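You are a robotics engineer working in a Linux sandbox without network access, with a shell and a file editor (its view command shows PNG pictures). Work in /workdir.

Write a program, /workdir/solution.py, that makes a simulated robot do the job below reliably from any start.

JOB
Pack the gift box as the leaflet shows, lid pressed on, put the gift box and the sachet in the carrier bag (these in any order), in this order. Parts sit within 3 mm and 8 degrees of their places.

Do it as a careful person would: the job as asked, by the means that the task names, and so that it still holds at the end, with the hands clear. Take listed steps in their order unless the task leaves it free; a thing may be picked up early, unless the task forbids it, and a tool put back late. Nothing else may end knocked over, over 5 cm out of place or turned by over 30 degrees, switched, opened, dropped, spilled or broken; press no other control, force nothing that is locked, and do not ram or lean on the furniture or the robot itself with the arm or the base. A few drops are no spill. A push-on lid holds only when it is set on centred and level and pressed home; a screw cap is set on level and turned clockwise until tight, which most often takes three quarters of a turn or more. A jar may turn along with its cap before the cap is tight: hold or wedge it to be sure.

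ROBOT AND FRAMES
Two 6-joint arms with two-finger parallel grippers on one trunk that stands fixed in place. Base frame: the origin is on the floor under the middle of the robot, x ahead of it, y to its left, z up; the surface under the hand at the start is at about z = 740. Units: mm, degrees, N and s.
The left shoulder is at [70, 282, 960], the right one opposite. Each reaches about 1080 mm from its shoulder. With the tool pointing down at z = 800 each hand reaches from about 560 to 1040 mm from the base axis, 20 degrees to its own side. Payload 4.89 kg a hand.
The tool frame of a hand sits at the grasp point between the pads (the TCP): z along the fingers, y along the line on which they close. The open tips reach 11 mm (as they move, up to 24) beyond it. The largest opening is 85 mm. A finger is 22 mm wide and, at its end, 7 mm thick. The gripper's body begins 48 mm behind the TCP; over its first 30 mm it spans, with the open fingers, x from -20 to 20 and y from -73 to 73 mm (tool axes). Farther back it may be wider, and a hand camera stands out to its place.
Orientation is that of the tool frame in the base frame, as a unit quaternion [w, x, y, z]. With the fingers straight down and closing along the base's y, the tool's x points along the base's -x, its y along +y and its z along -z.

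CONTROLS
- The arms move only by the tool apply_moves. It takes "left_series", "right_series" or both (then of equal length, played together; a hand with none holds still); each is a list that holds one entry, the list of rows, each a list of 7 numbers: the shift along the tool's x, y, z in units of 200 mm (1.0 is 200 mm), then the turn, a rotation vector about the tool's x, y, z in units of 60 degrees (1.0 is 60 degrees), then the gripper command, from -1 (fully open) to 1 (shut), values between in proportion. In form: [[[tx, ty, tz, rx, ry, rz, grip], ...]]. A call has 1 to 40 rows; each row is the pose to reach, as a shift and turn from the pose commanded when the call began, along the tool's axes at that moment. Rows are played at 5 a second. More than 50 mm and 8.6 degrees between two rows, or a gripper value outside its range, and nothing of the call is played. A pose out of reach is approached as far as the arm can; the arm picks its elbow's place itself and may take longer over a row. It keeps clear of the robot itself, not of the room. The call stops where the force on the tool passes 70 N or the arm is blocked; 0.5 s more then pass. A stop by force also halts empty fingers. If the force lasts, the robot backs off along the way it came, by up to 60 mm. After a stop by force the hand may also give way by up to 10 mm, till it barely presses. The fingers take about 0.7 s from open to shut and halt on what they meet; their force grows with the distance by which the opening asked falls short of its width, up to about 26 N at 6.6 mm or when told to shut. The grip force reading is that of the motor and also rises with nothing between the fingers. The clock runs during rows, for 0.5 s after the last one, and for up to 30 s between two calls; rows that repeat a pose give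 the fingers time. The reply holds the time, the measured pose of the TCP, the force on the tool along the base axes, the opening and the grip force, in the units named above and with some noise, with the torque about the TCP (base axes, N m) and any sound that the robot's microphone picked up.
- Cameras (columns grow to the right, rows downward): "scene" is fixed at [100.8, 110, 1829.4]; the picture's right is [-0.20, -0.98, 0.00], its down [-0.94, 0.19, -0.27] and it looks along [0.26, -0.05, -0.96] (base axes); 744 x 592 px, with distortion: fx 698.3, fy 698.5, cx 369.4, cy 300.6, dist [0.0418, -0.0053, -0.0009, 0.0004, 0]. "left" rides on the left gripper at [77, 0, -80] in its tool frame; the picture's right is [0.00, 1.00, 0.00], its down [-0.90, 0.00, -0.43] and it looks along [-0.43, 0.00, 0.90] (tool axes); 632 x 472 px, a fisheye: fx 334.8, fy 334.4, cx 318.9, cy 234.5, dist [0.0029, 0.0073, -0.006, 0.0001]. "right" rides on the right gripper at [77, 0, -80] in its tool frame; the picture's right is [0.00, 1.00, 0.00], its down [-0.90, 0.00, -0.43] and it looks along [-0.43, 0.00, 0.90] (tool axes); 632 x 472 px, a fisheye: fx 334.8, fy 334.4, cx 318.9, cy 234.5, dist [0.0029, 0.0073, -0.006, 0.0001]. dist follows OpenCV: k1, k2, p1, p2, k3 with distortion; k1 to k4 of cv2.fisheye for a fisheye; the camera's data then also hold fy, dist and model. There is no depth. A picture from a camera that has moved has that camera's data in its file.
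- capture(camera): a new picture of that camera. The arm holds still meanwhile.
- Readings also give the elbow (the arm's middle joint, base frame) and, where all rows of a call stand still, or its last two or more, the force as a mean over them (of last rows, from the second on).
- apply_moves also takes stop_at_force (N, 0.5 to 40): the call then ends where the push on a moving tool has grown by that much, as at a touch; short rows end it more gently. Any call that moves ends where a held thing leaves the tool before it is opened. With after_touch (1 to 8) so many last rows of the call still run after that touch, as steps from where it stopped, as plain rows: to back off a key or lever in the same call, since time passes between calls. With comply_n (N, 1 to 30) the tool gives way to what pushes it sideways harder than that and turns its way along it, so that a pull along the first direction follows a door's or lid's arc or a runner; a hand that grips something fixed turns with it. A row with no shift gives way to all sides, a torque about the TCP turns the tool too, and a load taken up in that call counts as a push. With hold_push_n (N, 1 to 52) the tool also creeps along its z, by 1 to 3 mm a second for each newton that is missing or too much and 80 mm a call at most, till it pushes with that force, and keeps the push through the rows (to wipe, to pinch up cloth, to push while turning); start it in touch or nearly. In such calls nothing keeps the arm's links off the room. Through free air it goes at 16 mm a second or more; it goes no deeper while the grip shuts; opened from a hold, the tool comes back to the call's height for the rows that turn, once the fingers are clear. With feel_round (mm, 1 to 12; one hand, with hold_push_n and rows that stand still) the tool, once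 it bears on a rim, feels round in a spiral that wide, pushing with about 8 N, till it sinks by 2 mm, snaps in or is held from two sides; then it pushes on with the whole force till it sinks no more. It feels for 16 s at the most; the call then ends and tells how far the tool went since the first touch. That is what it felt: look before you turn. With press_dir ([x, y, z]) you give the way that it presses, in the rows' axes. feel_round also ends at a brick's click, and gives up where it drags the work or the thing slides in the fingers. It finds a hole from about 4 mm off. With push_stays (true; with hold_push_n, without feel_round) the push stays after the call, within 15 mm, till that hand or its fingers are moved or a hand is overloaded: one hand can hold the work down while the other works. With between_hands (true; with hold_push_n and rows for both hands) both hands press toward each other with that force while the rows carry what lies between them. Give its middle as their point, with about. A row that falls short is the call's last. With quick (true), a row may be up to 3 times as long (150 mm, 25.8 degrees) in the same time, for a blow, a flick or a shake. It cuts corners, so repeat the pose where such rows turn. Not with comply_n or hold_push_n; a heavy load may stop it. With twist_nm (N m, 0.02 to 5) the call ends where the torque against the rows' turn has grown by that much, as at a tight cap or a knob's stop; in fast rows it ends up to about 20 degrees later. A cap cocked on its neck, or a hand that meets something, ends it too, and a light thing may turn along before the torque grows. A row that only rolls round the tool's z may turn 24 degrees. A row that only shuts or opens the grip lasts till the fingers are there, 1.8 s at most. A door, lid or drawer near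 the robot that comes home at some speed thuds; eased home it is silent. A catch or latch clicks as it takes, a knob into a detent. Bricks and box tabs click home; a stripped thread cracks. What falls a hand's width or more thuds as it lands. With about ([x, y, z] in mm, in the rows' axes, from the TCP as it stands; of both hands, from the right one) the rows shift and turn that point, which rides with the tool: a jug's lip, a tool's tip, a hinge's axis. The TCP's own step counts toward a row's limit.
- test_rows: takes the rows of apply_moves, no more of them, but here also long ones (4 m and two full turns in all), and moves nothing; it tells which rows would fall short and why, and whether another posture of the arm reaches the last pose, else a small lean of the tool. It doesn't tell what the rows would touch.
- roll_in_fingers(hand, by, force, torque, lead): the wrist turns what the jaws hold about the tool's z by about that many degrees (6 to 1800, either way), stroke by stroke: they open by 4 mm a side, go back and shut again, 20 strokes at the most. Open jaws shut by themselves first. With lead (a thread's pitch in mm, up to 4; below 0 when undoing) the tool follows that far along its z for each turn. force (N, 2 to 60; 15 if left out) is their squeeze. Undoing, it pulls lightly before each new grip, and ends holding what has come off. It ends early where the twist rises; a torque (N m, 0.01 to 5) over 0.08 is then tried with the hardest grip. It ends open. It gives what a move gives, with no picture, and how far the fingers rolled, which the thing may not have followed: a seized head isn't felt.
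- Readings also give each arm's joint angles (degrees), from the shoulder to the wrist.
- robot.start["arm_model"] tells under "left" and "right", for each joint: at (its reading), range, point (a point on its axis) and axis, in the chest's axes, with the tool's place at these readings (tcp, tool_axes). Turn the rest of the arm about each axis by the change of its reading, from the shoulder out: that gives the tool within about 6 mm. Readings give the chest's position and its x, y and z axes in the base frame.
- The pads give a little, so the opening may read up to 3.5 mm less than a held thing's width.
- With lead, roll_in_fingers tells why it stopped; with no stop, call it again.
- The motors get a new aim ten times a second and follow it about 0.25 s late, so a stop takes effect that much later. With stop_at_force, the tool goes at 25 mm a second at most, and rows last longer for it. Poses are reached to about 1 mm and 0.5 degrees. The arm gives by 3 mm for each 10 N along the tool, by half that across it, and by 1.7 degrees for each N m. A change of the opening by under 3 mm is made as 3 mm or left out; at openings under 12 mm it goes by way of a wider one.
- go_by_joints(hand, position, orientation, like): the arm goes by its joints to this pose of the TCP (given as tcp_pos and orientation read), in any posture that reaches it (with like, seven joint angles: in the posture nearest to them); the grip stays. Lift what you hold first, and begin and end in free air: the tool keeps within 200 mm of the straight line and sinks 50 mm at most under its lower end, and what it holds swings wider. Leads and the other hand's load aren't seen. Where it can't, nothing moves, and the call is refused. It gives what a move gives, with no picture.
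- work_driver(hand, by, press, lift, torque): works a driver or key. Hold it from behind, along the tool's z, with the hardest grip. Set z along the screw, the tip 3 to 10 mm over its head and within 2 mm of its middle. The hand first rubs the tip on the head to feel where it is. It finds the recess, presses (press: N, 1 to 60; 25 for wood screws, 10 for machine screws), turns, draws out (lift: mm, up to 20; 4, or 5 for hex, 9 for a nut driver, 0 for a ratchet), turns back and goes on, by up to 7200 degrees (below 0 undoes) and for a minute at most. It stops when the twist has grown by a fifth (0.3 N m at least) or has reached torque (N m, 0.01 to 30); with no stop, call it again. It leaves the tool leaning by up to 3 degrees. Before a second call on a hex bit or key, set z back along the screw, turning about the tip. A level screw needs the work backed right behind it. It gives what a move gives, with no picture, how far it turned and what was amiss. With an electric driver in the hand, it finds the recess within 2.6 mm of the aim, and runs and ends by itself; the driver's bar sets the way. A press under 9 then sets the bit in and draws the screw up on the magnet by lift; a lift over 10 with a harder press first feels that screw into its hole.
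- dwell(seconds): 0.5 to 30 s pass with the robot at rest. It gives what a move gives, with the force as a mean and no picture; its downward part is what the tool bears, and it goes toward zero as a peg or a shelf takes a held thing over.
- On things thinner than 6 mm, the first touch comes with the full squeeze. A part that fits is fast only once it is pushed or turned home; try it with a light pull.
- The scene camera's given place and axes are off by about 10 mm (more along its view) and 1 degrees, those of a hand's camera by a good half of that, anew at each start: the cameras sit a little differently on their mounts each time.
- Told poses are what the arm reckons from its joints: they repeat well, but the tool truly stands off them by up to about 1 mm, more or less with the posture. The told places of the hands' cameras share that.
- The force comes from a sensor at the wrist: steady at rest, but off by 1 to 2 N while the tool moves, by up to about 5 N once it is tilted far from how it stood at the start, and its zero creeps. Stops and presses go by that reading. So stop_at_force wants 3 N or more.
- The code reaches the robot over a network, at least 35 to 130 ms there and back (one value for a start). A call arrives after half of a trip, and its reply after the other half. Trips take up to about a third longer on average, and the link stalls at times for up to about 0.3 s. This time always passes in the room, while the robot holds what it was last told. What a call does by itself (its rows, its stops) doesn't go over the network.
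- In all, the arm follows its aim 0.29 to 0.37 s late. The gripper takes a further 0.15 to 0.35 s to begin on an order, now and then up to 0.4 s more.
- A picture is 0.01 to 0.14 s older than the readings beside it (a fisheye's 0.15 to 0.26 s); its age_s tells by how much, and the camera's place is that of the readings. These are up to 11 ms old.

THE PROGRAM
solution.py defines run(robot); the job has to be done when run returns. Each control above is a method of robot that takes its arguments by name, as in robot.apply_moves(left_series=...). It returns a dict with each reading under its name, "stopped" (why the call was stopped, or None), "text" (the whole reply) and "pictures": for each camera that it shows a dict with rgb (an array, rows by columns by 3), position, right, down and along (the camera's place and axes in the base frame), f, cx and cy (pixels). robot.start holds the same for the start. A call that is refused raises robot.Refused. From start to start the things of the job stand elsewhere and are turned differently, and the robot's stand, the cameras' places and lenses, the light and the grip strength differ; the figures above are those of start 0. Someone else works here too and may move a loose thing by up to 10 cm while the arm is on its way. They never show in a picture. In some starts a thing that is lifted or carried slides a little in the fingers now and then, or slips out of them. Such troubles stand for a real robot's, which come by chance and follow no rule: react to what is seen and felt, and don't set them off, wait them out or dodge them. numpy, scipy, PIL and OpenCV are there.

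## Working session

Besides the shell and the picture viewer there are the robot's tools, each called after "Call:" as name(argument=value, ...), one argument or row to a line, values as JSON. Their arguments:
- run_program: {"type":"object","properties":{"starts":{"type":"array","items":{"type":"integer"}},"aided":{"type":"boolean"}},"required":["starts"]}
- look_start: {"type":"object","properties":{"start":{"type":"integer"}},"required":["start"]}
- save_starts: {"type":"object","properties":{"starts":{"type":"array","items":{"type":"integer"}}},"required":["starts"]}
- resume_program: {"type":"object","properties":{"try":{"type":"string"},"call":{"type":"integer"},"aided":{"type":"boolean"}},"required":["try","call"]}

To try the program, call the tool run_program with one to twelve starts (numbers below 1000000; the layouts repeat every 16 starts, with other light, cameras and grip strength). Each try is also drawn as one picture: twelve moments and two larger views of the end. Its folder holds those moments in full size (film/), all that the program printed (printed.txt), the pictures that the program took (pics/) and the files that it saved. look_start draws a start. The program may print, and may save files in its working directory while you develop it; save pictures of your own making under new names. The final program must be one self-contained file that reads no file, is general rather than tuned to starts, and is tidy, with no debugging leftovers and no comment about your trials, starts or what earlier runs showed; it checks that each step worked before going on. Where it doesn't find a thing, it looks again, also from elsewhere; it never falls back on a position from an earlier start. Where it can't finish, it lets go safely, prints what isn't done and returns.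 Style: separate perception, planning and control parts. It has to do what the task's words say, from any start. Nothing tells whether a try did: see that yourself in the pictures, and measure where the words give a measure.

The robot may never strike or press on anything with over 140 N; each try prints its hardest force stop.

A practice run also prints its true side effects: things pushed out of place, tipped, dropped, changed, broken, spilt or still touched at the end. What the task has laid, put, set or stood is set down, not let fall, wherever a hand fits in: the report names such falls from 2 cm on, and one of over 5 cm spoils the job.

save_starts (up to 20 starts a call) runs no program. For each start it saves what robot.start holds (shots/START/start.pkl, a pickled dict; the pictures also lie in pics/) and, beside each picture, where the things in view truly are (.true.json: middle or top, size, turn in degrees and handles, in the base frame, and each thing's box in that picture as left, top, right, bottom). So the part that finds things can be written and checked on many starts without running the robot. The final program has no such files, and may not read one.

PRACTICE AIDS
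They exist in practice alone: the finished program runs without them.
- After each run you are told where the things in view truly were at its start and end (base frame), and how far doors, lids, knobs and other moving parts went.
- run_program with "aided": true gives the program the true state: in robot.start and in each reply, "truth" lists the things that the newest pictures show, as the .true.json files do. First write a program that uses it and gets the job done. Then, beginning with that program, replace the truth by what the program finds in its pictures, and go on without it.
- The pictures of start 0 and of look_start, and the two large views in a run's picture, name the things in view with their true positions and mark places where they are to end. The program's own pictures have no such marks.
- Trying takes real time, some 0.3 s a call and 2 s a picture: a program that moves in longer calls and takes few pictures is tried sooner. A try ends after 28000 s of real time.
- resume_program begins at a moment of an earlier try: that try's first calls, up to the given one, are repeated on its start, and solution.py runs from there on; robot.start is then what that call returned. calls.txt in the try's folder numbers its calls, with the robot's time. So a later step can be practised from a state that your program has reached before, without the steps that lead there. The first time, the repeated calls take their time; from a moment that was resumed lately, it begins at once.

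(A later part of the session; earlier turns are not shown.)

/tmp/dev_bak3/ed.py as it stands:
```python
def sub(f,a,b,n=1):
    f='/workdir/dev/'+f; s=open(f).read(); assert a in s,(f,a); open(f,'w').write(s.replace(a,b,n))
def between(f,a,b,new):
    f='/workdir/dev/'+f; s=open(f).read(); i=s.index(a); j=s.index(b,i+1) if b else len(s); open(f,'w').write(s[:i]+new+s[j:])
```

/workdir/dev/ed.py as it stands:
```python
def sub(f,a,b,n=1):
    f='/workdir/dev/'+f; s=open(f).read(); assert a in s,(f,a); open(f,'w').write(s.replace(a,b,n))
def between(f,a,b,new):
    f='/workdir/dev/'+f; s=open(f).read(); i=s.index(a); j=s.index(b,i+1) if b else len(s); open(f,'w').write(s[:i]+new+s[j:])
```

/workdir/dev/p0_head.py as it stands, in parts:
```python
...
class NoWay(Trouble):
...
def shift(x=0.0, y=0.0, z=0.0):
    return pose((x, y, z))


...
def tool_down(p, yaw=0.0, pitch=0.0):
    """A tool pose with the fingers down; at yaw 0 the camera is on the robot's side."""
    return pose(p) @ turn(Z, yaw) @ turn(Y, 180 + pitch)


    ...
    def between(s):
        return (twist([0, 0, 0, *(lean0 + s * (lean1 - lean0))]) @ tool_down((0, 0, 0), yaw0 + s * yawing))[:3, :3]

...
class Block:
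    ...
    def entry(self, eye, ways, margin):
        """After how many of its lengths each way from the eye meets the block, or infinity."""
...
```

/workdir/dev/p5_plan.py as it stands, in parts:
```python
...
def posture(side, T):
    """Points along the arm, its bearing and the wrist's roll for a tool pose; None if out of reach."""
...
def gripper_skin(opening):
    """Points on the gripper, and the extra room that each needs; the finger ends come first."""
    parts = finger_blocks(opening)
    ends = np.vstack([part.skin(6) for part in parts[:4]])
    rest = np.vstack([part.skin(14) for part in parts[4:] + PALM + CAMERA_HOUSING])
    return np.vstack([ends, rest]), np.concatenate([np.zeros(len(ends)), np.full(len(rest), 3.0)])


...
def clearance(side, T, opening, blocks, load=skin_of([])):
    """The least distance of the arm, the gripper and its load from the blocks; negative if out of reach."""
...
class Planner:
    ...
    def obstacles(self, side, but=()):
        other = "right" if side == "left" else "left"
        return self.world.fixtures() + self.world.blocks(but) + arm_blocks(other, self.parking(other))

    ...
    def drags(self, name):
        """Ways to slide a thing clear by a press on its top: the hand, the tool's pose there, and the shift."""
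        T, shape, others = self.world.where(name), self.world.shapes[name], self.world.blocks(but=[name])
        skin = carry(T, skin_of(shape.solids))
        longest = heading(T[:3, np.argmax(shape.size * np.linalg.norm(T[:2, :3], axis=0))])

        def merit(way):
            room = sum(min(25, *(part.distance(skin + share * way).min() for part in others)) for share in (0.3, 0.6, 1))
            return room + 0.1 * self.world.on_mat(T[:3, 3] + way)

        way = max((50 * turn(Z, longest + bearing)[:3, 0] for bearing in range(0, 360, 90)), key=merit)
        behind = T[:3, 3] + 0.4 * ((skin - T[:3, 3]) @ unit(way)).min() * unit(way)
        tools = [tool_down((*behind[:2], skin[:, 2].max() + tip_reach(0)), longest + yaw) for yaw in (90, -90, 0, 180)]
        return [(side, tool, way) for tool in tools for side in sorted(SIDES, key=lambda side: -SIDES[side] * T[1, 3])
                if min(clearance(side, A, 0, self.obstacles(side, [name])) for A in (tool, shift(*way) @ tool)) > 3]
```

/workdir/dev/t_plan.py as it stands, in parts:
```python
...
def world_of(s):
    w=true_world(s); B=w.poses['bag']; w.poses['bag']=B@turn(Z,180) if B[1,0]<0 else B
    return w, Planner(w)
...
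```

```bash
cd /workdir; cat dev/t_dropplan.py; cat dev/t_plan.py | head -60; cat dev/x_drag.py; cat dev/dropbuild.sh; cat dev/x_drop.py
```

```text
__name__='x'
exec(open('/workdir/dev/t_plan.py').read())
rng=np.random.default_rng(int(sys.argv[1])); which=sys.argv[3].split(',')
def solve(w,pl,n):
    seq=[]; goalf=(lambda: pl.seat_holds(n)) if n in PLACES else (lambda: pl.bag_holds(n, IN_BAG[n], ABOVE_BAG))
    for k in range(7):
        goal=goalf(); start=pl.resting_holds(n,w.poses[n],toward=goal)
        T=sorted(links(start, goal, final=True) or pl.relays(n,start,goal), key=lambda t:t.cost)
        if T:
            seq.append(desc(T[0])); w.poses[n]=T[0].end
            if T[0].final: return True,seq
            continue
        stuck=not start; rough=stuck and n in (*POTS,'soap') and pl.rough_transfers(n)
        for other in [] if rough else pl.crowding(n,goalf):
            T=sorted(pl.clearings(n,goalf,other),key=lambda t:t.cost)
            if T: seq.append('['+other+' '+desc(T[0])+']'); w.poses[other]=T[0].end; break
        else:
            if rough: t=min(rough,key=lambda t:t.cost); seq.append('rough'); w.poses[n]=t.end; continue
            nm=n if stuck else 'box'; D=pl.drags(nm)
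            seq.append('drag %s (start %d goal %d)'%(nm,len(start),len(goal)) if D else 'NODRAG(start %d goal %d)'%(len(start),len(goal)))
            if not D: return False,seq
            w.poses[nm]=shift(*D[0][2])@w.poses[nm]
    return False,seq
for trial in range(int(sys.argv[2])):
    s=int(rng.integers(16,32)); w,pl=world_of(s); w.lay_mat(w.poses['mat']); n=which[rng.integers(len(which))]; t0=time.time()
    for m in list(PLACES)+['box','sachet']:
        if m==n: break
        plan(w,pl,m); advance(w,m)
    sh=w.shapes[n]; p0=w.poses.pop(n)[:3,3]; p1=w.poses['box' if n in PLACES else 'bag'][:3,3]; B=w.blocks(); skin=skin_of(sh.solids)
    for _ in range(500):
        p=p0+rng.uniform(0,1)**2*(p1-p0)+rng.normal(size=3)*30; p[2]=MAT_TOP if w.on_mat(p)>0 else TABLE_TOP
        up=sh.rests[rng.integers(len(sh.rests)) if n!='tag' else 1][0]*(rng.choice([1,-1]) if n=='tag' else 1)
        T=sh.resting(up,rng.uniform(0,360),p)
        if min(b.distance(carry(T,skin)).min() for b in B)>0.5: break
    w.poses[n]=T; ok,seq=solve(w,pl,n)
    print('ok  ' if ok else 'FAIL',s%16,n,p.round(),up.round(1),'%.0fs'%(time.time()-t0),' '.join(seq),flush=True)
exec(open('/workdir/dev/lib.py').read())
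def desc(t):
    a,b=t.start@t.grasp.T,t.end@t.grasp.T
    return '%s%s(c%.1f%s)'%(t.side[0].upper(),'' if t.final else '>%d,%d,T%d'%(*t.end[:2,3],angle(t.end[:3,2],Z)),t.cost,'' if max(angle(a[:3,2],-Z),angle(b[:3,2],-Z))<25 else ' lean %d/%d'%(angle(a[:3,2],-Z),angle(b[:3,2],-Z)))
def plan(w, pl, n):
    seq=[]
    for k in range(4):
        goal = pl.seat_holds(n) if n in PLACES else pl.bag_holds(n, IN_BAG[n], ABOVE_BAG)
        start = pl.resting_holds(n,w.poses[n],toward=goal)
        T = sorted(links(start, goal, final=True) or pl.relays(n,start,goal), key=lambda t:t.cost)
        if not T: seq.append('NONE(start %d goal %d)'%(len(start),len(goal))); break
        seq.append(desc(T[0])); w.poses[n]=T[0].end
        if T[0].final: break
    return seq
def advance(w, n):
    if n=='insert': w.poses['box']=w.poses[n]@inverse(PLACES[n])
    if n in PLACES: w.set_packed(w.packed+[n])
    if n=='lid': w.poses['box']=w.poses['box']@SHUT_BOX
    w.poses.pop(n)
def world_of(s):
    w=true_world(s); B=w.poses['bag']; w.poses['bag']=B@turn(Z,180) if B[1,0]<0 else B
    return w, Planner(w)
if __name__=='__main__':
  for s in eval(sys.argv[1]):
    w,pl=world_of(s); t0=time.time(); o=[]
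    for n in list(PLACES)+['box','sachet']:
        o.append(n[:3]+' '+' '.join(plan(w,pl,n))); advance(w,n)
    print(s%16,'%.0fs'%(time.time()-t0),'|'.join(o),flush=True)

def run(robot):
    job = Job(robot)
    job.skills.leave_start()
    job.survey()
    for name in ["lid", "insert", "night cream", "soap"]:
        try:
            d = job.planner.drags(name)
            LOG("DRAG", name, len(d), d and (d[0][0], d[0][1][:3, 3], d[0][2]), "from", job.world.poses[name][:3, 3])
            job.skills.drag(name, *d[0])
            job.skills.look()
            job.look_over_table(0)
            LOG("DRAGGED", name, job.world.poses.get(name))
        except Trouble as e:
            LOG("TROUBLE", e)
#!/bin/sh
# dropbuild.sh '"insert": [1, 3, 30], ...'
cd /workdir && sed "s/DROPSPEC/$1/" dev/x_drop.py > /tmp/xd.py && cat dev/p[0-7]_*.py /tmp/xd.py dev/dbg.py > solution.py && python -c "import ast;ast.parse(open('solution.py').read())"

import random as _rnd, os as _os
_DROPS = {DROPSPEC}
MOST_TROUBLES = 10
_plain_send = Hand._send
_STATE = {"job": None, "rows": 0, "load": None, "at": 0}
def _send_with_drops(self, rows, **options):
    job = _STATE["job"]; load = job and job.skills.load
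    if load is not _STATE["load"]:
        _STATE.update(load=load, rows=0, at=_rnd.randint(*_DROPS[load.name][1:3]) if load and load.name in _DROPS else 0)
    moving = any(abs(v) > 1e-6 for r in rows for v in r[:6])
    if load and moving and load.name in _DROPS and _DROPS[load.name][0] > 0 and not options and load.grasp in job.planner.grasps(load.name)[:1]:
        spec = _DROPS[load.name]
        k = _STATE["at"] - _STATE["rows"]
        if len(spec) > 3:   # "near": drop at that distance from the goal
            w = job.world
            goal = (w.poses["box"] @ PLACES[load.name] if load.name in PLACES else w.poses["bag"] @ IN_BAG[load.name])[:2, 3] if ("box" if load.name in PLACES else "bag") in w.poses else np.zeros(2)
            ds = [np.linalg.norm((self.T @ twist(np.array([*np.multiply(r[:3], 200), *np.multiply(r[3:6], 60)])) @ load.T)[:2, 3] - goal) for r in rows]
            k = next((i for i, d in enumerate(ds) if d < _STATE["at"]), 99)
        _STATE["rows"] += len(rows)
        if k < len(rows):
            k = max(k, 0)
            spec[0] -= 1
            wide = grip_for(min(self.opening + 16, 85))
            LOG(">>> DROP", load.name, "row", _STATE["at"])
            if len(spec) > 3:
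                _plain_send(self, [list(r) for r in rows[:k + 1]])
            else:
                part = [list(r) for r in rows[:min(k + 4, 40)]]
                for r in part[k:]: r[6] = wide
                _plain_send(self, part)
            _plain_send(self, [[0.0] * 6 + [wide]] * 4)
            _plain_send(self, [[0.0] * 6 + [grip_for(self.asked)]] * 4)
            return "the held thing left the tool"
    return _plain_send(self, rows, **options)
Hand._send = _send_with_drops
def run(robot):
    job = _STATE["job"] = Job(robot)
    job.run()
```

```bash
cd /workdir; cat dev/brief.sh; sh dev/brief.sh 028_start129 | cut -c1-220 | tail -70
```

```text
#!/bin/sh
# brief.sh run_dir : key lines only
grep -E "TROUBLE|PECK|snapped|BAG|SEAT|calibrat|heard|real|left the tool|blocked" runs/$1/log.txt | sed -E 's/^(#[0-9]+) t[0-9.]+ (left|right) /\1 \2/; s/stopped in row.*(left the tool|blocked).*/\1/' | cut -c1-${2:-130}
calibration starts 1 support 0.90
calibrated left [-2.74 -0.46 -5.55  0.24 -0.01 -0.08] [0.] [1.07 1.09 1.23] [array([-0.1, -0.6,  0.7]), array([-0.2, -1. ,  0.4])]
calibration starts 1 support 0.87
calibrated right [3.29 0.82 5.38 0.15 0.37 0.1 ] [0.] [1.37 1.35 1.5 ] [array([ 0.3, -0.1,  0. ]), array([ 0.1, -0.4, -0.1])]
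insert PECK 0 0 short 0.6
insert SEAT [-0.63 -0.09  0.41 -0.71 -0.38  0.04] rise 1.3 s 0.89 329 col 0.87
face cream PECK 0 0 short 1.9
face cream SEAT [-0.99 -0.33  1.56  0.59  0.8  -0.03] rise 1.9 s 0.82 95 col 0.77
clay mask PECK 0 0 short 1.6
clay mask SEAT [-0.67  0.14  1.05 -0.05  0.35  0.02] rise 1.2 s 0.78 94 col 0.87
night cream PECK 0 0 short 1.2
night cream SEAT [ 0.28  0.33  0.74  0.12  0.57 -0.02] rise 0.9 s 0.75 94 col 0.80
soap PECK 0 0 short 0.6
soap SEAT [ 0.43  0.75  2.12  0.45 -0.83  0.15] rise 2.4 s 0.93 84 col 0.74
tag PECK 0 0 short -0.1
tag SEAT [-0.53 -0.05  0.16 -0.02  0.54 -0.76] rise 0.2 s 0.94 57 col 0.98
lid PECK 0 0 short 0.1
lid SEAT [ 0.29  0.15  1.33 -0.3  -0.4  -0.02] rise 2.2 s 0.72 140 col 0.71
#273 left{'hold_push_n': 12} [533.2, 2.7, 820.5] F [-3.0, 1.2, 11.5] M [0.16, -0.02, 0.02] w 0.0 14.1  ['heard: snap']
snapped True height -0.7
box BAG short -0.5
#388 right [397.4, -65.3, 908.7] F [-0.1, -0.1, 0.1] w 0.0 19.5 left the tool
TROUBLE what the hand held has slipped out w388.pkl
#445 right [472.5, -253.0, 1020.0] F [-0.3, 0.0, 0.2] w 0.0 19.6 left the tool
TROUBLE what the hand held has slipped out w445.pkl
#528 right [395.1, -43.8, 873.6] F [0.1, -0.3, -0.6] w 0.0 19.8 left the tool
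TROUBLE what the hand held has slipped out w528.pkl
sachet BAG short -0.6
real 1589 in calls 1195 cpu 156 calls 600
```

```bash
cd /workdir; awk '/===== put the sachet/{f=1} f' runs/028_start129/log.txt | grep -v "capture\|refit\|newest\|around" | cut -c1-170 | sed -n '1,400p' | grep -n -B14 -A3 "left the tool" | head -90; cat runs/028_start129/printed.txt
```

```text
38-#367 t668.0 left  [390.0, -38.3, 810.1] F [1.3, -0.8, -2.0] w 68.3 4.6  
39-#368 t672.5 left {'stop_at_force': 3.5} [390.1, -37.9, 776.9] F [1.3, -1.2, -2.3] M [0.01, 0.06, -0.07] w 68.3 4.6 stopped in row 20 (left hand): the force on the tool ch
40-#369 t674.0 left  [390.1, -38.1, 777.4] F [1.2, -0.8, -1.5] w 82.8 0.0  
41-#370 t676.2 left  [362.4, -11.3, 815.8] F [1.5, -1.0, -1.5] w 82.8 0.2  
42-sachet transfers 2 [('right', 0.2, True), ('left', 1.8, True)]
43-#372 t683.1 left  [272.8, 690.4, 1081.9] F [-0.2, -0.9, -0.4] w 82.8 0.0  
44-#376 t687.0 right  [386.2, -34.6, 904.7] F [-0.3, -1.4, 1.2] w 0.0 19.0  
45-#378 t688.9 right  [386.2, -34.7, 904.8] F [-0.6, -1.2, 1.0] w 34.0 0.0  
46-#380 t694.3 right  [397.5, -42.8, 923.4] F [-0.1, -0.4, -0.3] w 34.0 0.1  
47-#382 t696.2 right  [397.6, -43.8, 877.8] F [0.2, -0.6, 0.5] w 34.0 0.1  
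48-#384 t699.0 right {'stop_at_force': 6} [397.0, -43.8, 848.7] F [-0.3, -0.5, 0.4] M [0.1, -0.03, -0.01] w 34.0 0.1  
49-#385 t700.5 right  [396.9, -43.8, 848.7] F [0.0, -0.3, 0.4] w 2.4 18.4  
50-#386 t702.1 right  [396.7, -43.8, 874.1] F [-0.3, -0.5, -1.2] w 2.4 18.4  
51-sachet lifted, error [-0.74 -0.    0.24  0.   -0.06 -0.  ]
52:#388 t703.8 right  [397.4, -65.3, 908.7] F [-0.1, -0.1, 0.1] w 0.0 19.5 stopped in row 5 (right hand): the held thing left the tool; the commanded pose is now the measure
53-TROUBLE what the hand held has slipped out w388.pkl
54-===== put the sachet into the bag 1 recover
55-#390 t710.6 right  [455.3, -78.8, 958.6] F [-1.0, -0.7, -0.4] w 0.0 19.2  
--
67-#418 t755.1 right  [488.6, -293.0, 1042.7] F [-0.2, -1.1, 0.4] w 0.0 19.1  
68-#421 t756.7 right  [487.2, -220.5, 1005.1] F [0.1, -1.4, 1.0] w 0.0 18.9  
69-#424 t763.7 right  [487.4, -275.4, 1043.3] F [0.2, -0.5, -0.4] w 0.0 19.5  
70-#425 t766.9 right  [488.1, -288.0, 1051.2] F [0.0, -0.3, -0.1] w 0.0 19.5  
71-sachet transfers 2 [('right', 0.2, True), ('left', 1.8, True)]
72-#430 t771.0 right  [388.8, -34.1, 905.8] F [0.4, -1.0, 1.0] w 0.0 19.5  
73-#432 t772.8 right  [388.8, -34.2, 905.8] F [0.4, -0.8, 0.9] w 34.0 0.1  
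74-#434 t778.2 right  [397.1, -43.7, 923.1] F [0.2, -0.6, -0.3] w 34.0 0.1  
75-#436 t780.1 right  [397.1, -43.7, 878.5] F [-0.1, -0.2, 0.2] w 34.0 0.0  
76-#438 t782.9 right {'stop_at_force': 6} [397.8, -43.0, 848.5] F [-0.1, -1.0, 0.3] M [0.16, 0.01, -0.01] w 34.0 0.1  
77-#439 t784.5 right  [397.8, -43.0, 848.4] F [-0.6, -0.6, 0.2] w 2.4 18.1  
78-#440 t786.2 right  [397.6, -42.9, 873.4] F [0.3, -0.5, -1.0] w 2.4 18.0  
79-sachet lifted, error [ 0.62  0.   -0.   -0.    0.11  0.  ]
80-#442 t789.4 right  [398.8, -131.9, 953.3] F [-0.3, 0.0, -1.0] w 2.4 18.1  
81:#445 t791.5 right  [472.5, -253.0, 1020.0] F [-0.3, 0.0, 0.2] w 0.0 19.6 stopped in row 7 (right hand): the held thing left the tool; the commanded pose is now the measur
82-TROUBLE what the hand held has slipped out w445.pkl
83-===== put the sachet into the bag 2 recover
84-#447 t797.1 right  [487.7, -293.5, 1042.8] F [-0.1, -0.6, 0.7] w 0.0 20.0  
--
114-#507 t912.7 right  [440.1, -193.7, 795.4] F [0.2, -1.3, -0.6] w 68.3 4.6  
115-sachet lifted, error [-0.17  0.    0.85  0.   -0.1  -0.  ]
116-#509 t915.7 right  [394.6, -38.5, 809.9] F [0.6, -0.8, 0.4] w 68.3 5.2  
117-#511 t916.9 right  [395.8, -38.4, 811.7] F [0.2, -1.0, -0.1] w 68.3 4.9  
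118-#512 t921.3 right {'stop_at_force': 3.5} [395.0, -38.1, 777.4] F [0.3, -1.0, 1.0] M [0.26, 0.06, 0.0] w 68.3 5.2 stopped in row 20 (right hand): the force on the tool cha
119-#513 t922.8 right  [395.0, -38.0, 777.4] F [0.0, -1.4, 1.6] w 82.8 0.1  
120-#514 t925.0 right  [395.0, -10.3, 824.7] F [0.1, -1.7, 0.7] w 82.8 0.0  
121-sachet transfers 2 [('right', 0.1, True), ('left', 2.1, True)]
122-#518 t928.6 right  [395.3, -55.3, 905.4] F [-0.1, 0.0, -0.4] w 82.8 0.0  
123-#520 t930.7 right  [395.3, -55.3, 905.4] F [-0.4, -0.1, -0.2] w 33.7 0.1  
124-#522 t935.9 right  [394.7, -44.3, 923.3] F [-0.1, -1.2, -0.1] w 33.7 0.1  
125-#524 t937.8 right  [395.1, -44.2, 878.6] F [0.3, -0.5, 0.9] w 33.7 0.1  
126-#526 t940.6 right {'stop_at_force': 6} [394.8, -44.1, 848.9] F [0.4, -1.0, 0.5] M [0.16, 0.08, -0.02] w 33.7 0.1  
127-#527 t942.2 right  [394.8, -44.1, 848.8] F [0.0, -0.3, 0.9] w 2.4 18.1  
128:#528 t943.7 right  [395.1, -43.8, 873.6] F [0.1, -0.3, -0.6] w 0.0 19.8 stopped in row 5 (right hand): the held thing left the tool; the commanded pose is now the measure
129-TROUBLE what the hand held has slipped out w528.pkl
130-===== put the sachet into the bag 3 recover
131-#529 t946.0 right {'stop_at_force': 8} [395.1, -44.0, 905.3] F [-0.2, -0.9, 0.0] M [0.16, 0.0, -0.03] w 0.0 19.1  
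Trying to put the sachet into the bag: what the hand held has slipped out.
Trying to put the sachet into the bag: what the hand held has slipped out.
Trying to put the sachet into the bag: what the hand held has slipped out.
The job is done.
```

```bash
cd /workdir; cat dev/slips.py; python3 dev/slips.py 2>&1 | tail -60; grep -n "sachet" dev/p1_models.py
```

```text
import re,sys,glob,os
for d in sorted(glob.glob('/workdir/runs/'+sys.argv[1])):
    if not os.path.exists(d+'/log.txt'): continue
    L=open(d+'/log.txt').read().split('\n')
    for i,l in enumerate(L):
        if l.startswith('TROUBLE') and ('slipped' in l or 'not in the hand' in l) and not any('>>> DROP' in x for x in L[i-9:i]):
            j=max(k for k in range(i) if 'transfers' in L[k])
            nm=L[j].split(' transfers')[0]
            mv=[x for x in L[j:i] if re.match(r'#\d+ t\d',x)]
            p=lambda x: re.search(r't([\d.]+) .*?(\[[^\]]*\]) F',x).groups()
            g=[k for k,x in enumerate(mv) if 'stop_at_force\': 6' in x]
            g=g[-1]+1 if g else 0
            st=[x for x in mv if 'left the tool' in x][:1] or mv[-1:]
            print(d[-11:],nm,'%.1fs after grip'%(float(p(st[0])[0])-float(p(mv[g])[0])),p(mv[g])[1],'->',p(st[0])[1], 'looks', sum('in hand' in x for x in L[j:i]))
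Traceback (most recent call last):
  File "/workdir/dev/slips.py", line 2, in <module>
    for d in sorted(glob.glob('/workdir/runs/'+sys.argv[1])):
                                               ~~~~~~~~^^^
IndexError: list index out of range
234:def sachet_shape():
299:    "sachet": sachet_shape(),
```

```bash
cd /workdir; python3 dev/slips.py "02[5-8]_*" 2>&1 | tail -60; sed -n 228,255p dev/p1_models.py; grep -n "def tip_reach" -A12 dev/p1_models.py
```

```text
025_start98 sachet 5.6s after grip [619.5, 246.0, 848.3] -> [457.0, -58.3, 949.1] looks 0
26_start105 soap 5.2s after grip [390.4, -55.9, 795.7] -> [427.7, 42.2, 861.8] looks 0
26_start106 clay mask 3.6s after grip [633.8, 234.2, 775.0] -> [614.8, 235.5, 844.1] looks 0
26_start108 clay mask 1.7s after grip [514.1, 89.8, 796.3] -> [514.1, 89.8, 821.3] looks 0
27_start105 sachet 46.2s after grip [404.8, 79.4, 848.2] -> [385.3, -191.7, 1032.5] looks 0
27_start116 sachet 1.6s after grip [512.3, 253.1, 848.4] -> [511.9, 253.6, 873.7] looks 0
27_start117 tag 1.6s after grip [389.9, 105.8, 802.6] -> [389.8, 105.6, 827.3] looks 0
27_start117 lid 3.8s after grip [287.9, -117.4, 788.5] -> [377.1, -24.3, 856.8] looks 0
27_start118 tag 1.5s after grip [455.3, 150.7, 802.0] -> [455.3, 150.5, 827.3] looks 0
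28_start126 soap 5.9s after grip [342.7, 97.6, 768.1] -> [454.9, 36.9, 838.4] looks 0
28_start127 night cream 1.7s after grip [376.8, 367.5, 796.4] -> [376.7, 367.6, 821.3] looks 0
28_start127 sachet 5.3s after grip [564.7, 297.1, 848.7] -> [425.9, 30.0, 940.7] looks 0
28_start128 night cream 4.5s after grip [313.0, 205.8, 796.2] -> [417.5, 94.3, 863.5] looks 0
28_start129 sachet 3.3s after grip [396.9, -43.8, 848.7] -> [397.4, -65.3, 908.7] looks 0
28_start129 sachet 7.0s after grip [397.8, -43.0, 848.4] -> [472.5, -253.0, 1020.0] looks 0
28_start129 sachet 1.5s after grip [394.8, -44.1, 848.8] -> [395.1, -43.8, 873.6] looks 0
28_start130 tag 3.7s after grip [506.1, 163.0, 802.6] -> [512.3, 147.8, 849.8] looks 0
    shape = Shape((190, 58, 41), [(Z, 180)])
    for a, b, side in sides_of(rectangle(184, 52, -20.5)):
        shape.line(a, b, -Z, -Z, MARK, -WHITE_KEY, side, 3.5)
    return shape


def sachet_shape():
    """A stand-up pouch: a rounded foot with a white label, and a hollow shoulder that tapers to a flat seam."""
    shape = Shape((82, 34, 95), [(Z, 180), (unit((0, 1, -0.16)), 360)])
    t = (np.arange(28) + 0.5) * 2 * np.pi / 28
    section = np.column_stack([np.sign(f(t)) * np.abs(f(t)) ** 0.55 for f in (np.cos, np.sin)])
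    profile = [(-47.5, 35, 15.8), (-35, 37.4, 16.3), (-20, 39, 14.8), (-6, 39.7, 13), (8, 40.2, 9.3), (20, 40.8, 4.5),
               (30, 41, 1.1), (47.5, 41, 1.1)]
    rings = [np.column_stack([section * (a, b), np.full(len(t), z)]) for z, a, b in profile]
    shape.loft(rings, [COPPER_KEY], 3.0, creases=False)
    x, z, level = shape.edges[:, 0], shape.edges[:, 2], np.abs(shape.edges[:, 5]) < 0.01
    label, hollow = (np.abs(x) < 24) & (np.abs(z + 15) < 25), level & (np.abs(z - 25) < 10)
    shape.edges[label, 15:18] = NO_KEY
    shape.edges, shape.sure = shape.edges[~hollow], 0.45
    for lower, upper in zip(rings, rings[1:]):
        middle = ((lower + upper) / 2)[::2]
        shape.paint(middle, unit(middle * (0.2, 1, 0)) + 0.15 * Z, "copper")
    shape.paint(rings[0][::2] * (0.7, 0.6, 1), -Z, "copper")
    shape.solids = [block((-39, -17, -47.5), (39, 17, 5)), block((-41, -9, 5), (41, 9, 47.5))]
    return shape


BAG_RIM, HANDLE_TOP = 62.5, 171.5
10:def tip_reach(opening):
11-    """How far the finger tips stand beyond the TCP; they swing forward as they shut."""
12-    return float(np.sqrt(57.5 ** 2 - (opening / 2 - 5.7) ** 2) - 33.0)
13-
14-
15-def bar(a, b, half_x, half_thickness):
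16-    """A link of the finger mechanism between two points given as (y, z)."""
17-    a, b = np.array([0, *a], float), np.array([0, *b], float)
18-    along = unit(b - a)
19-    frame = pose((a + b) / 2, np.column_stack([X, np.cross(along, X), along]))
20-    return Block(frame, np.array([half_x, half_thickness, np.linalg.norm(b - a) / 2 + half_thickness]))
21-
22-
```

```bash
cd /workdir; cat > /tmp/e.py <<'EOF'
exec(open('/workdir/dev/ed.py').read())
sub('p5_plan.py','''                if min(clearance(side, A, 0, self.obstacles(side, [name])) for A in (tool, shift(*way) @ tool)) > 3]''',
'''                if min(clearance(side, shift(*share * way + 3 * Z) @ tool, 0, self.obstacles(side, [name])) for share in (0, 1)) > 3]''')
EOF
python3 /tmp/e.py; cat > /tmp/prof.py <<'EOF'
__name__='x'
exec(open('/workdir/dev/t_plan.py').read())
w,pl=world_of(25)
B=pl.obstacles('left'); print(len(B), len(gripper_skin(40)[0]))
T=tool_down((450,100,850))
t0=time.time()
for _ in range(100): clearance('left',T,40,B)
print((time.time()-t0)*10,'ms')
t0=time.time()
for _ in range(100): posture('left',T)
print((time.time()-t0)*10,'ms')
EOF
python3 /tmp/prof.py
```

```text
25 1082
4.0393853187561035 ms
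0.23355484008789062 ms
```

```bash
cd /workdir; cat > /tmp/e.py <<'EOF'
exec(open('/workdir/dev/ed.py').read())
between('p0_head.py','''        q = np.abs((points - self.T[:3, 3]) @ self.T[:3, :3])''','''    def entry(''','''        x, y, z = np.moveaxis(np.abs((points - self.T[:3, 3]) @ self.T[:3, :3]), -1, 0)
        across = [np.hypot(x, y) - self.half[0]] if self.round else [x - self.half[0], y - self.half[1]]
        beyond = np.array(across + [z - self.half[2]])
        return np.sqrt((np.maximum(beyond, 0) ** 2).sum(axis=0)) + np.minimum(beyond.max(axis=0), 0)

''')
EOF
python3 /tmp/e.py; sed -n '/def distance/,/def entry/p' dev/p0_head.py; grep -n "Block(.*True\|round=True" dev/p*.py; python3 /tmp/prof.py
```

```text
    def distance(self, points):
        """Signed distance of points from the block."""
        x, y, z = np.moveaxis(np.abs((points - self.T[:3, 3]) @ self.T[:3, :3]), -1, 0)
        across = [np.hypot(x, y) - self.half[0]] if self.round else [x - self.half[0], y - self.half[1]]
        beyond = np.array(across + [z - self.half[2]])
        return np.sqrt((np.maximum(beyond, 0) ** 2).sum(axis=0)) + np.minimum(beyond.max(axis=0), 0)

    def entry(self, eye, ways, margin):
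dev/p0_head.py:167:    return Block(pose((a + b) / 2) @ inverse(raising(b - a)), np.array([radius, radius, np.linalg.norm(b - a) / 2]), True)
25 1082
1.8337297439575195 ms
0.18550395965576172 ms
```

```bash
cd /workdir; grep -n "Block(" dev/p1_models.py | head; (timeout 560 python3 dev/t_dropplan.py 1 14 "tag" > /tmp/dp1.txt 2>&1 &) ; timeout 560 python3 dev/t_dropplan.py 2 14 "tag" > /tmp/dp2.txt 2>&1; cat /tmp/dp1.txt /tmp/dp2.txt
```

```text
20:    return Block(frame, np.array([half_x, half_thickness, np.linalg.norm(b - a) / 2 + half_thickness]))
36:CAMERA_HOUSING = [Block(CAMERA_MOUNT @ shift(z=-16), np.full(3, 18.0)), block((40, -12, -135), (85, 12, -105))]
ok   7 tag [448. -45. 746.] [0. 1. 0.] 37s [lid R>512,200,T89(c-12.5 lean 45/45)] [box L>452,-130,T0(c-19.2)] R(c5.6 lean 44/45)
ok   11 tag [359.  43. 746.] [0. 1. 0.] 51s R>351,223,T89(c10.5) L(c7.0 lean 54/34)
ok   9 tag [401. 175. 746.] [0. 1. 0.] 32s drag tag (start 0 goal 10) L>419,3,T89(c9.7) L(c6.2 lean 44/45)
ok   8 tag [406. 238. 746.] [0. 1. 0.] 31s L>369,269,T89(c10.0) L(c6.4 lean 54/35)
ok   14 tag [511.  57. 746.] [-0. -1. -0.] 48s [lid L>529,195,T0(c-5.9)] drag box (start 4 goal 2) drag box (start 4 goal 2) drag box (start 4 goal 2) [box R>574,-60,T0(c-9.5)] R(c4.2 lean 45/45)
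ok   11 tag [387.  34. 746.] [0. 1. 0.] 49s drag tag (start 0 goal 4) L>351,223,T89(c10.4) L(c7.0 lean 54/34)
ok   8 tag [424. 154. 746.] [-0. -1. -0.] 23s L>369,269,T89(c10.0) L(c6.4 lean 54/35)
ok   3 tag [454.   3. 746.] [-0. -1. -0.] 38s [lid R>466,147,T89(c-16.7 lean 44/45)] [box R>451,-138,T0(c-16.5)] [lid R>556,-138,T89(c-22.7 lean 45/45)] R(c4.6 lean 45/45)
ok   8 tag [484. 195. 746.] [-0. -1. -0.] 41s [sachet L>399,314,T0(c-6.0)] [box R>459,29,T0(c-9.5)] L>534,194,T89(c8.0) R(c4.5 lean 45/45)
ok   12 tag [480.   5. 746.] [0. 1. 0.] 5s [box L>441,158,T0(c-19.5)] R(c5.6 lean 44/45)
ok   0 tag [369. 262. 746.] [0. 1. 0.] 14s [box R>395,-13,T0(c-14.4)] L>485,137,T89(c7.9) R(c4.4 lean 45/45)
ok   13 tag [401.  27. 746.] [0. 1. 0.] 35s [lid R>431,238,T89(c-17.5 lean 44/45)] [box L>356,178,T0(c-21.9)] L(c4.4 lean 45/45)
FAIL 15 tag [476. 149. 746.] [-0. -1. -0.] 30s drag box (start 4 goal 2) drag box (start 10 goal 2) drag box (start 10 goal 0) drag box (start 12 goal 0) drag box (start 10 goal 0) drag box (start 12 goal 0) drag box (start 10 goal 0)
ok   11 tag [337.  66. 746.] [0. 1. 0.] 50s R>351,223,T89(c10.5) L(c6.7 lean 54/34)
ok   1 tag [475.  53. 746.] [-0. -1. -0.] 8s L>456,256,T89(c8.3) R(c4.6 lean 45/45)
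ok   15 tag [466. 121. 746.] [0. 1. 0.] 31s [lid L>481,338,T89(c-7.3 lean 45/45)] [box L>406,278,T0(c-15.6)] L(c5.3 lean 45/45)
ok   12 tag [466.   4. 746.] [-0. -1. -0.] 11s [box L>441,158,T0(c-19.5)] R(c5.6 lean 44/45)
FAIL 1 tag [449.  93. 746.] [0. 1. 0.] 11s [box R>441,-59,T0(c-7.7)] [box L>486,271,T0(c0.6)] [box L>501,-44,T0(c-7.6)] [box L>486,271,T0(c0.4)] [box L>501,-44,T0(c-7.6)] [box L>486,271,T0(c0.4)] [box L>501,-44,T0(c-7.6)]
FAIL 15 tag [484. 134. 746.] [-0. -1. -0.] 70s drag tag (start 0 goal 2) [lid L>406,338,T89(c-9.2 lean 45/45)] [lid L>406,-7,T0(c-11.1 lean 45/45)] [lid L>406,338,T89(c-9.1 lean 45/45)] [lid L>406,-7,T0(c-11.1 lean 45/45)] [lid L>406,338,T89(c-9.1 lean 45/45)] [lid L>406,-7,T0(c-11.1 lean 45/45)]
ok   13 tag [399. 159. 746.] [-0. -1. -0.] 17s [box R>401,-77,T0(c-7.5)] drag tag (start 0 goal 10) L>356,208,T89(c8.1) R(c4.4 lean 45/45)
ok   4 tag [482.  29. 746.] [-0. -1. -0.] 22s L>377,162,T89(c10.3 lean 44/44) R(c4.3 lean 45/45)
ok   14 tag [527. -45. 746.] [-0. -1. -0.] 19s [box L>529,195,T0(c-20.0)] R(c7.4 lean 54/35)
ok   4 tag [492.  86. 746.] [0. 1. 0.] 25s L>377,162,T89(c10.0 lean 44/44) R(c4.3 lean 45/45)
ok   5 tag [377. 188. 746.] [0. 1. 0.] 68s [sachet L>382,5,T0(c-11.9)] drag box (start 10 goal 2) drag box (start 10 goal 2) [box L>457,155,T0(c-9.7)] L>487,-70,T89(c10.5) R(c6.8 lean 54/35)
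FAIL 3 tag [542. -73. 746.] [-0. -1. -0.] 38s drag box (start 10 goal 2) drag box (start 13 goal 2) drag box (start 13 goal 2) drag box (start 13 goal 0) drag box (start 13 goal 2) drag box (start 13 goal 0) drag box (start 13 goal 2)
```

```bash
cd /workdir; cp -r dev /tmp/dev_bak5 2>/dev/null; mkdir -p dev/bak5; cp dev/p[0-7]_*.py dev/bak5/; sed -n 36,130p dev/p1_models.py; sed -n 283,314p dev/p1_models.py
```

```text
CAMERA_HOUSING = [Block(CAMERA_MOUNT @ shift(z=-16), np.full(3, 18.0)), block((40, -12, -135), (85, 12, -105))]

# Colour keys: weights on white-balanced RGB that are higher on a thing than around it.
GOLD_KEY = np.array([0.6, 0.4, -1.0])
PINK_KEY = np.array([1.0, -1.0, 0.0])
COPPER_KEY = np.array([1.0, -0.5, -1.0])
GREEN_KEY = np.array([-0.4, 1.0, -0.6])
WHITE_KEY = np.array([0.0, 0.0, 0.6])
DARK_KEY = np.array([-0.2, -0.2, -0.2])
NO_KEY = np.zeros(3)

COLOURS = ["gold", "pink", "green", "brown", "copper", "white", "dark", "mat"]
OUTLINE, CORNER, MARK = 0, 1, 2


class Shape:
    """A rigid thing: sample points on its edges and coloured faces, and the room it takes.

    An OUTLINE edge shows only against the background, a CORNER also between two faces in view,
    and a MARK wherever its face is in view. rests lists the directions of the thing that may
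    point up, each with the turn about the vertical after which the thing looks the same (0 if round).
    sure is the share of its edges that a search has to see.
    """

    def __init__(self, size, rests):
        self.size, self.rests = np.array(size, float), rests
        self.symmetries = [turn(Z, yaw) for yaw in range(0, 360, rests[0][1] or 15)]
        self.solids = [block(-self.size / 2, self.size / 2)]
        self.blinds, self.sure = [], 0.55
        self.edges, self.paints, self.corners = np.zeros((0, 19)), np.zeros((0, 7)), np.zeros((0, 3))

    def line(self, a, b, face1, face2, kind, key=NO_KEY, out=None, step=2.5):
        a, b = np.asarray(a, float), np.asarray(b, float)
        count = max(1, int(np.linalg.norm(b - a) / step))
        out = unit(np.add(face1, face2)) if out is None else out
        rows = [[*(a + (b - a) * (k + 0.5) / count), *unit(b - a), *face1, *face2, *out, *key, kind]
                for k in range(count)]
        self.edges = np.vstack([self.edges, rows])

    def loop(self, ring, key=NO_KEY, step=2.5):
        """A closed line on a level face; the key is higher inside."""
        for a, b, side in sides_of(ring):
            self.line(a, b, Z, Z, MARK, key, side, step)

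    def loft(self, rings, keys, step=2.5, creases=True):
        """A convex body through level rings, from the foot up; one key for each band."""
        rings = np.array(rings, float)
        self.corners = np.vstack([self.corners, *rings])
        after = np.roll(rings, -1, axis=1)
        sides = unit(np.cross(after[1:] - rings[:-1], rings[1:] - after[:-1]))
        bands = [np.tile(-Z, (rings.shape[1], 1)), *sides, np.tile(Z, (rings.shape[1], 1))]
        for level, ring in enumerate(rings):
            key = keys[min(level, len(keys) - 1)]
            for k, point in enumerate(ring):
                edges = [(after[level, k], bands[level][k], bands[level + 1][k])]
                if level < len(sides):
                    edges.append((rings[level + 1, k], sides[level, k - 1], sides[level, k]))
                for end, face1, face2 in edges:
                    kind = CORNER if creases and face1 @ face2 < 0.5 else OUTLINE
                    self.line(point, end, face1, face2, kind, key, step=step)

    def paint(self, points, normals, colour):
        """Sample points that show the given colour."""
        points = np.asarray(points, float)
        rows = [points, np.broadcast_to(normals, points.shape), np.full((len(points), 1), COLOURS.index(colour))]
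        self.paints = np.vstack([self.paints, np.hstack(rows)])

    def paint_cuboid(self, colour, step):
        inner = np.maximum(self.size / 2 - 2.5, 0)
        for axis, sign in itertools.product(range(3), (-1, 1)):
            spans = [np.unique(np.linspace(-h, h, int(2 * h / step) + 3)) for h in inner]
            spans[axis] = [sign * self.size[axis] / 2]
            self.paint(list(itertools.product(*spans)), sign * np.eye(3)[axis], colour)

    def leanings(self):
        """Like rests, the directions that may point up when the thing leans on something."""
        if self.solids[0].round:
            tilts = [(0, tilt) for tilt in (22, 45, 68, 112, 135, 158)]
        elif self.size.max() > 100:
            tilts = [(0, tilt) for tilt in (15, 30, 45, 60, 75)] + [(90, 8), (90, 16)]
        else:
            tilts = list(itertools.product((0, 45, 90, 135), (25, 50, 75))) + [(45, 90), (135, 90)]
        return [((turn(Z, bearing) @ turn(X, tilt))[:3, 2], 360) for bearing, tilt in tilts]

    def lowest(self, T):
        return float(carry(T, self.corners)[:, 2].min())

    def resting(self, up, yaw, place):
        """The pose of the thing on a level place, with one of its directions pointing up."""
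        T = turn(Z, yaw) @ raising(up)
        return pose(place) @ shift(z=-self.lowest(T)) @ T


def rectangle(length, width, z, x=0.0):
    return np.array([[x + a * length / 2, b * width / 2, z] for a, b in ((1, 1), (-1, 1), (-1, -1), (1, -1))])
    shape.solids = [block((-210, -152, -20), (210, 152, 2))]
    shape.loop(rectangle(420, 301, 0), -DARK_KEY, 8.0)
    return shape


SHAPES = {
    "insert": insert_shape(),
    "face cream": pot_shape("white", NO_KEY),
    "clay mask": pot_shape("green", GREEN_KEY),
    "night cream": pot_shape("brown", PINK_KEY),
    "soap": cuboid_shape((16, 32, 40), PINK_KEY, "pink", [(Z, 180), (X, 180), (Y, 180)], 1.5, rounding=0.6),
    "tag": tag_shape(),
    "lid": cuboid_shape((190, 58, 41), GOLD_KEY, "gold", [(Z, 180), (X, 360), (Y, 360), (-Z, 180)], 3.5, rounding=0.2),
    "lid's rim": rim_shape(),
    "box": box_shape(),
    "shut box": cuboid_shape((190, 58, 51), GOLD_KEY, "gold", [(Z, 180), (Y, 180)], 3.5, rounding=0.2),
    "sachet": sachet_shape(),
    "bag": bag_shape(),
    "mat": mat_shape(),
    "leaflet": leaflet_shape(),
}

# What the leaflet shows: the parts in their order, each with its place in the box.
PLACES = {
    "insert": shift(z=7),
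    "face cream": shift(WELLS_X[0], 0, 15),
    "clay mask": shift(WELLS_X[1], 0, 15),
    "night cream": shift(WELLS_X[2], 0, 15),
    "soap": shift(POCKET_X, 0, 15),
    "tag": shift(SLOT_X, 0, 15) @ turn(Z, 90),
    "lid": shift(z=21.5),
}
```

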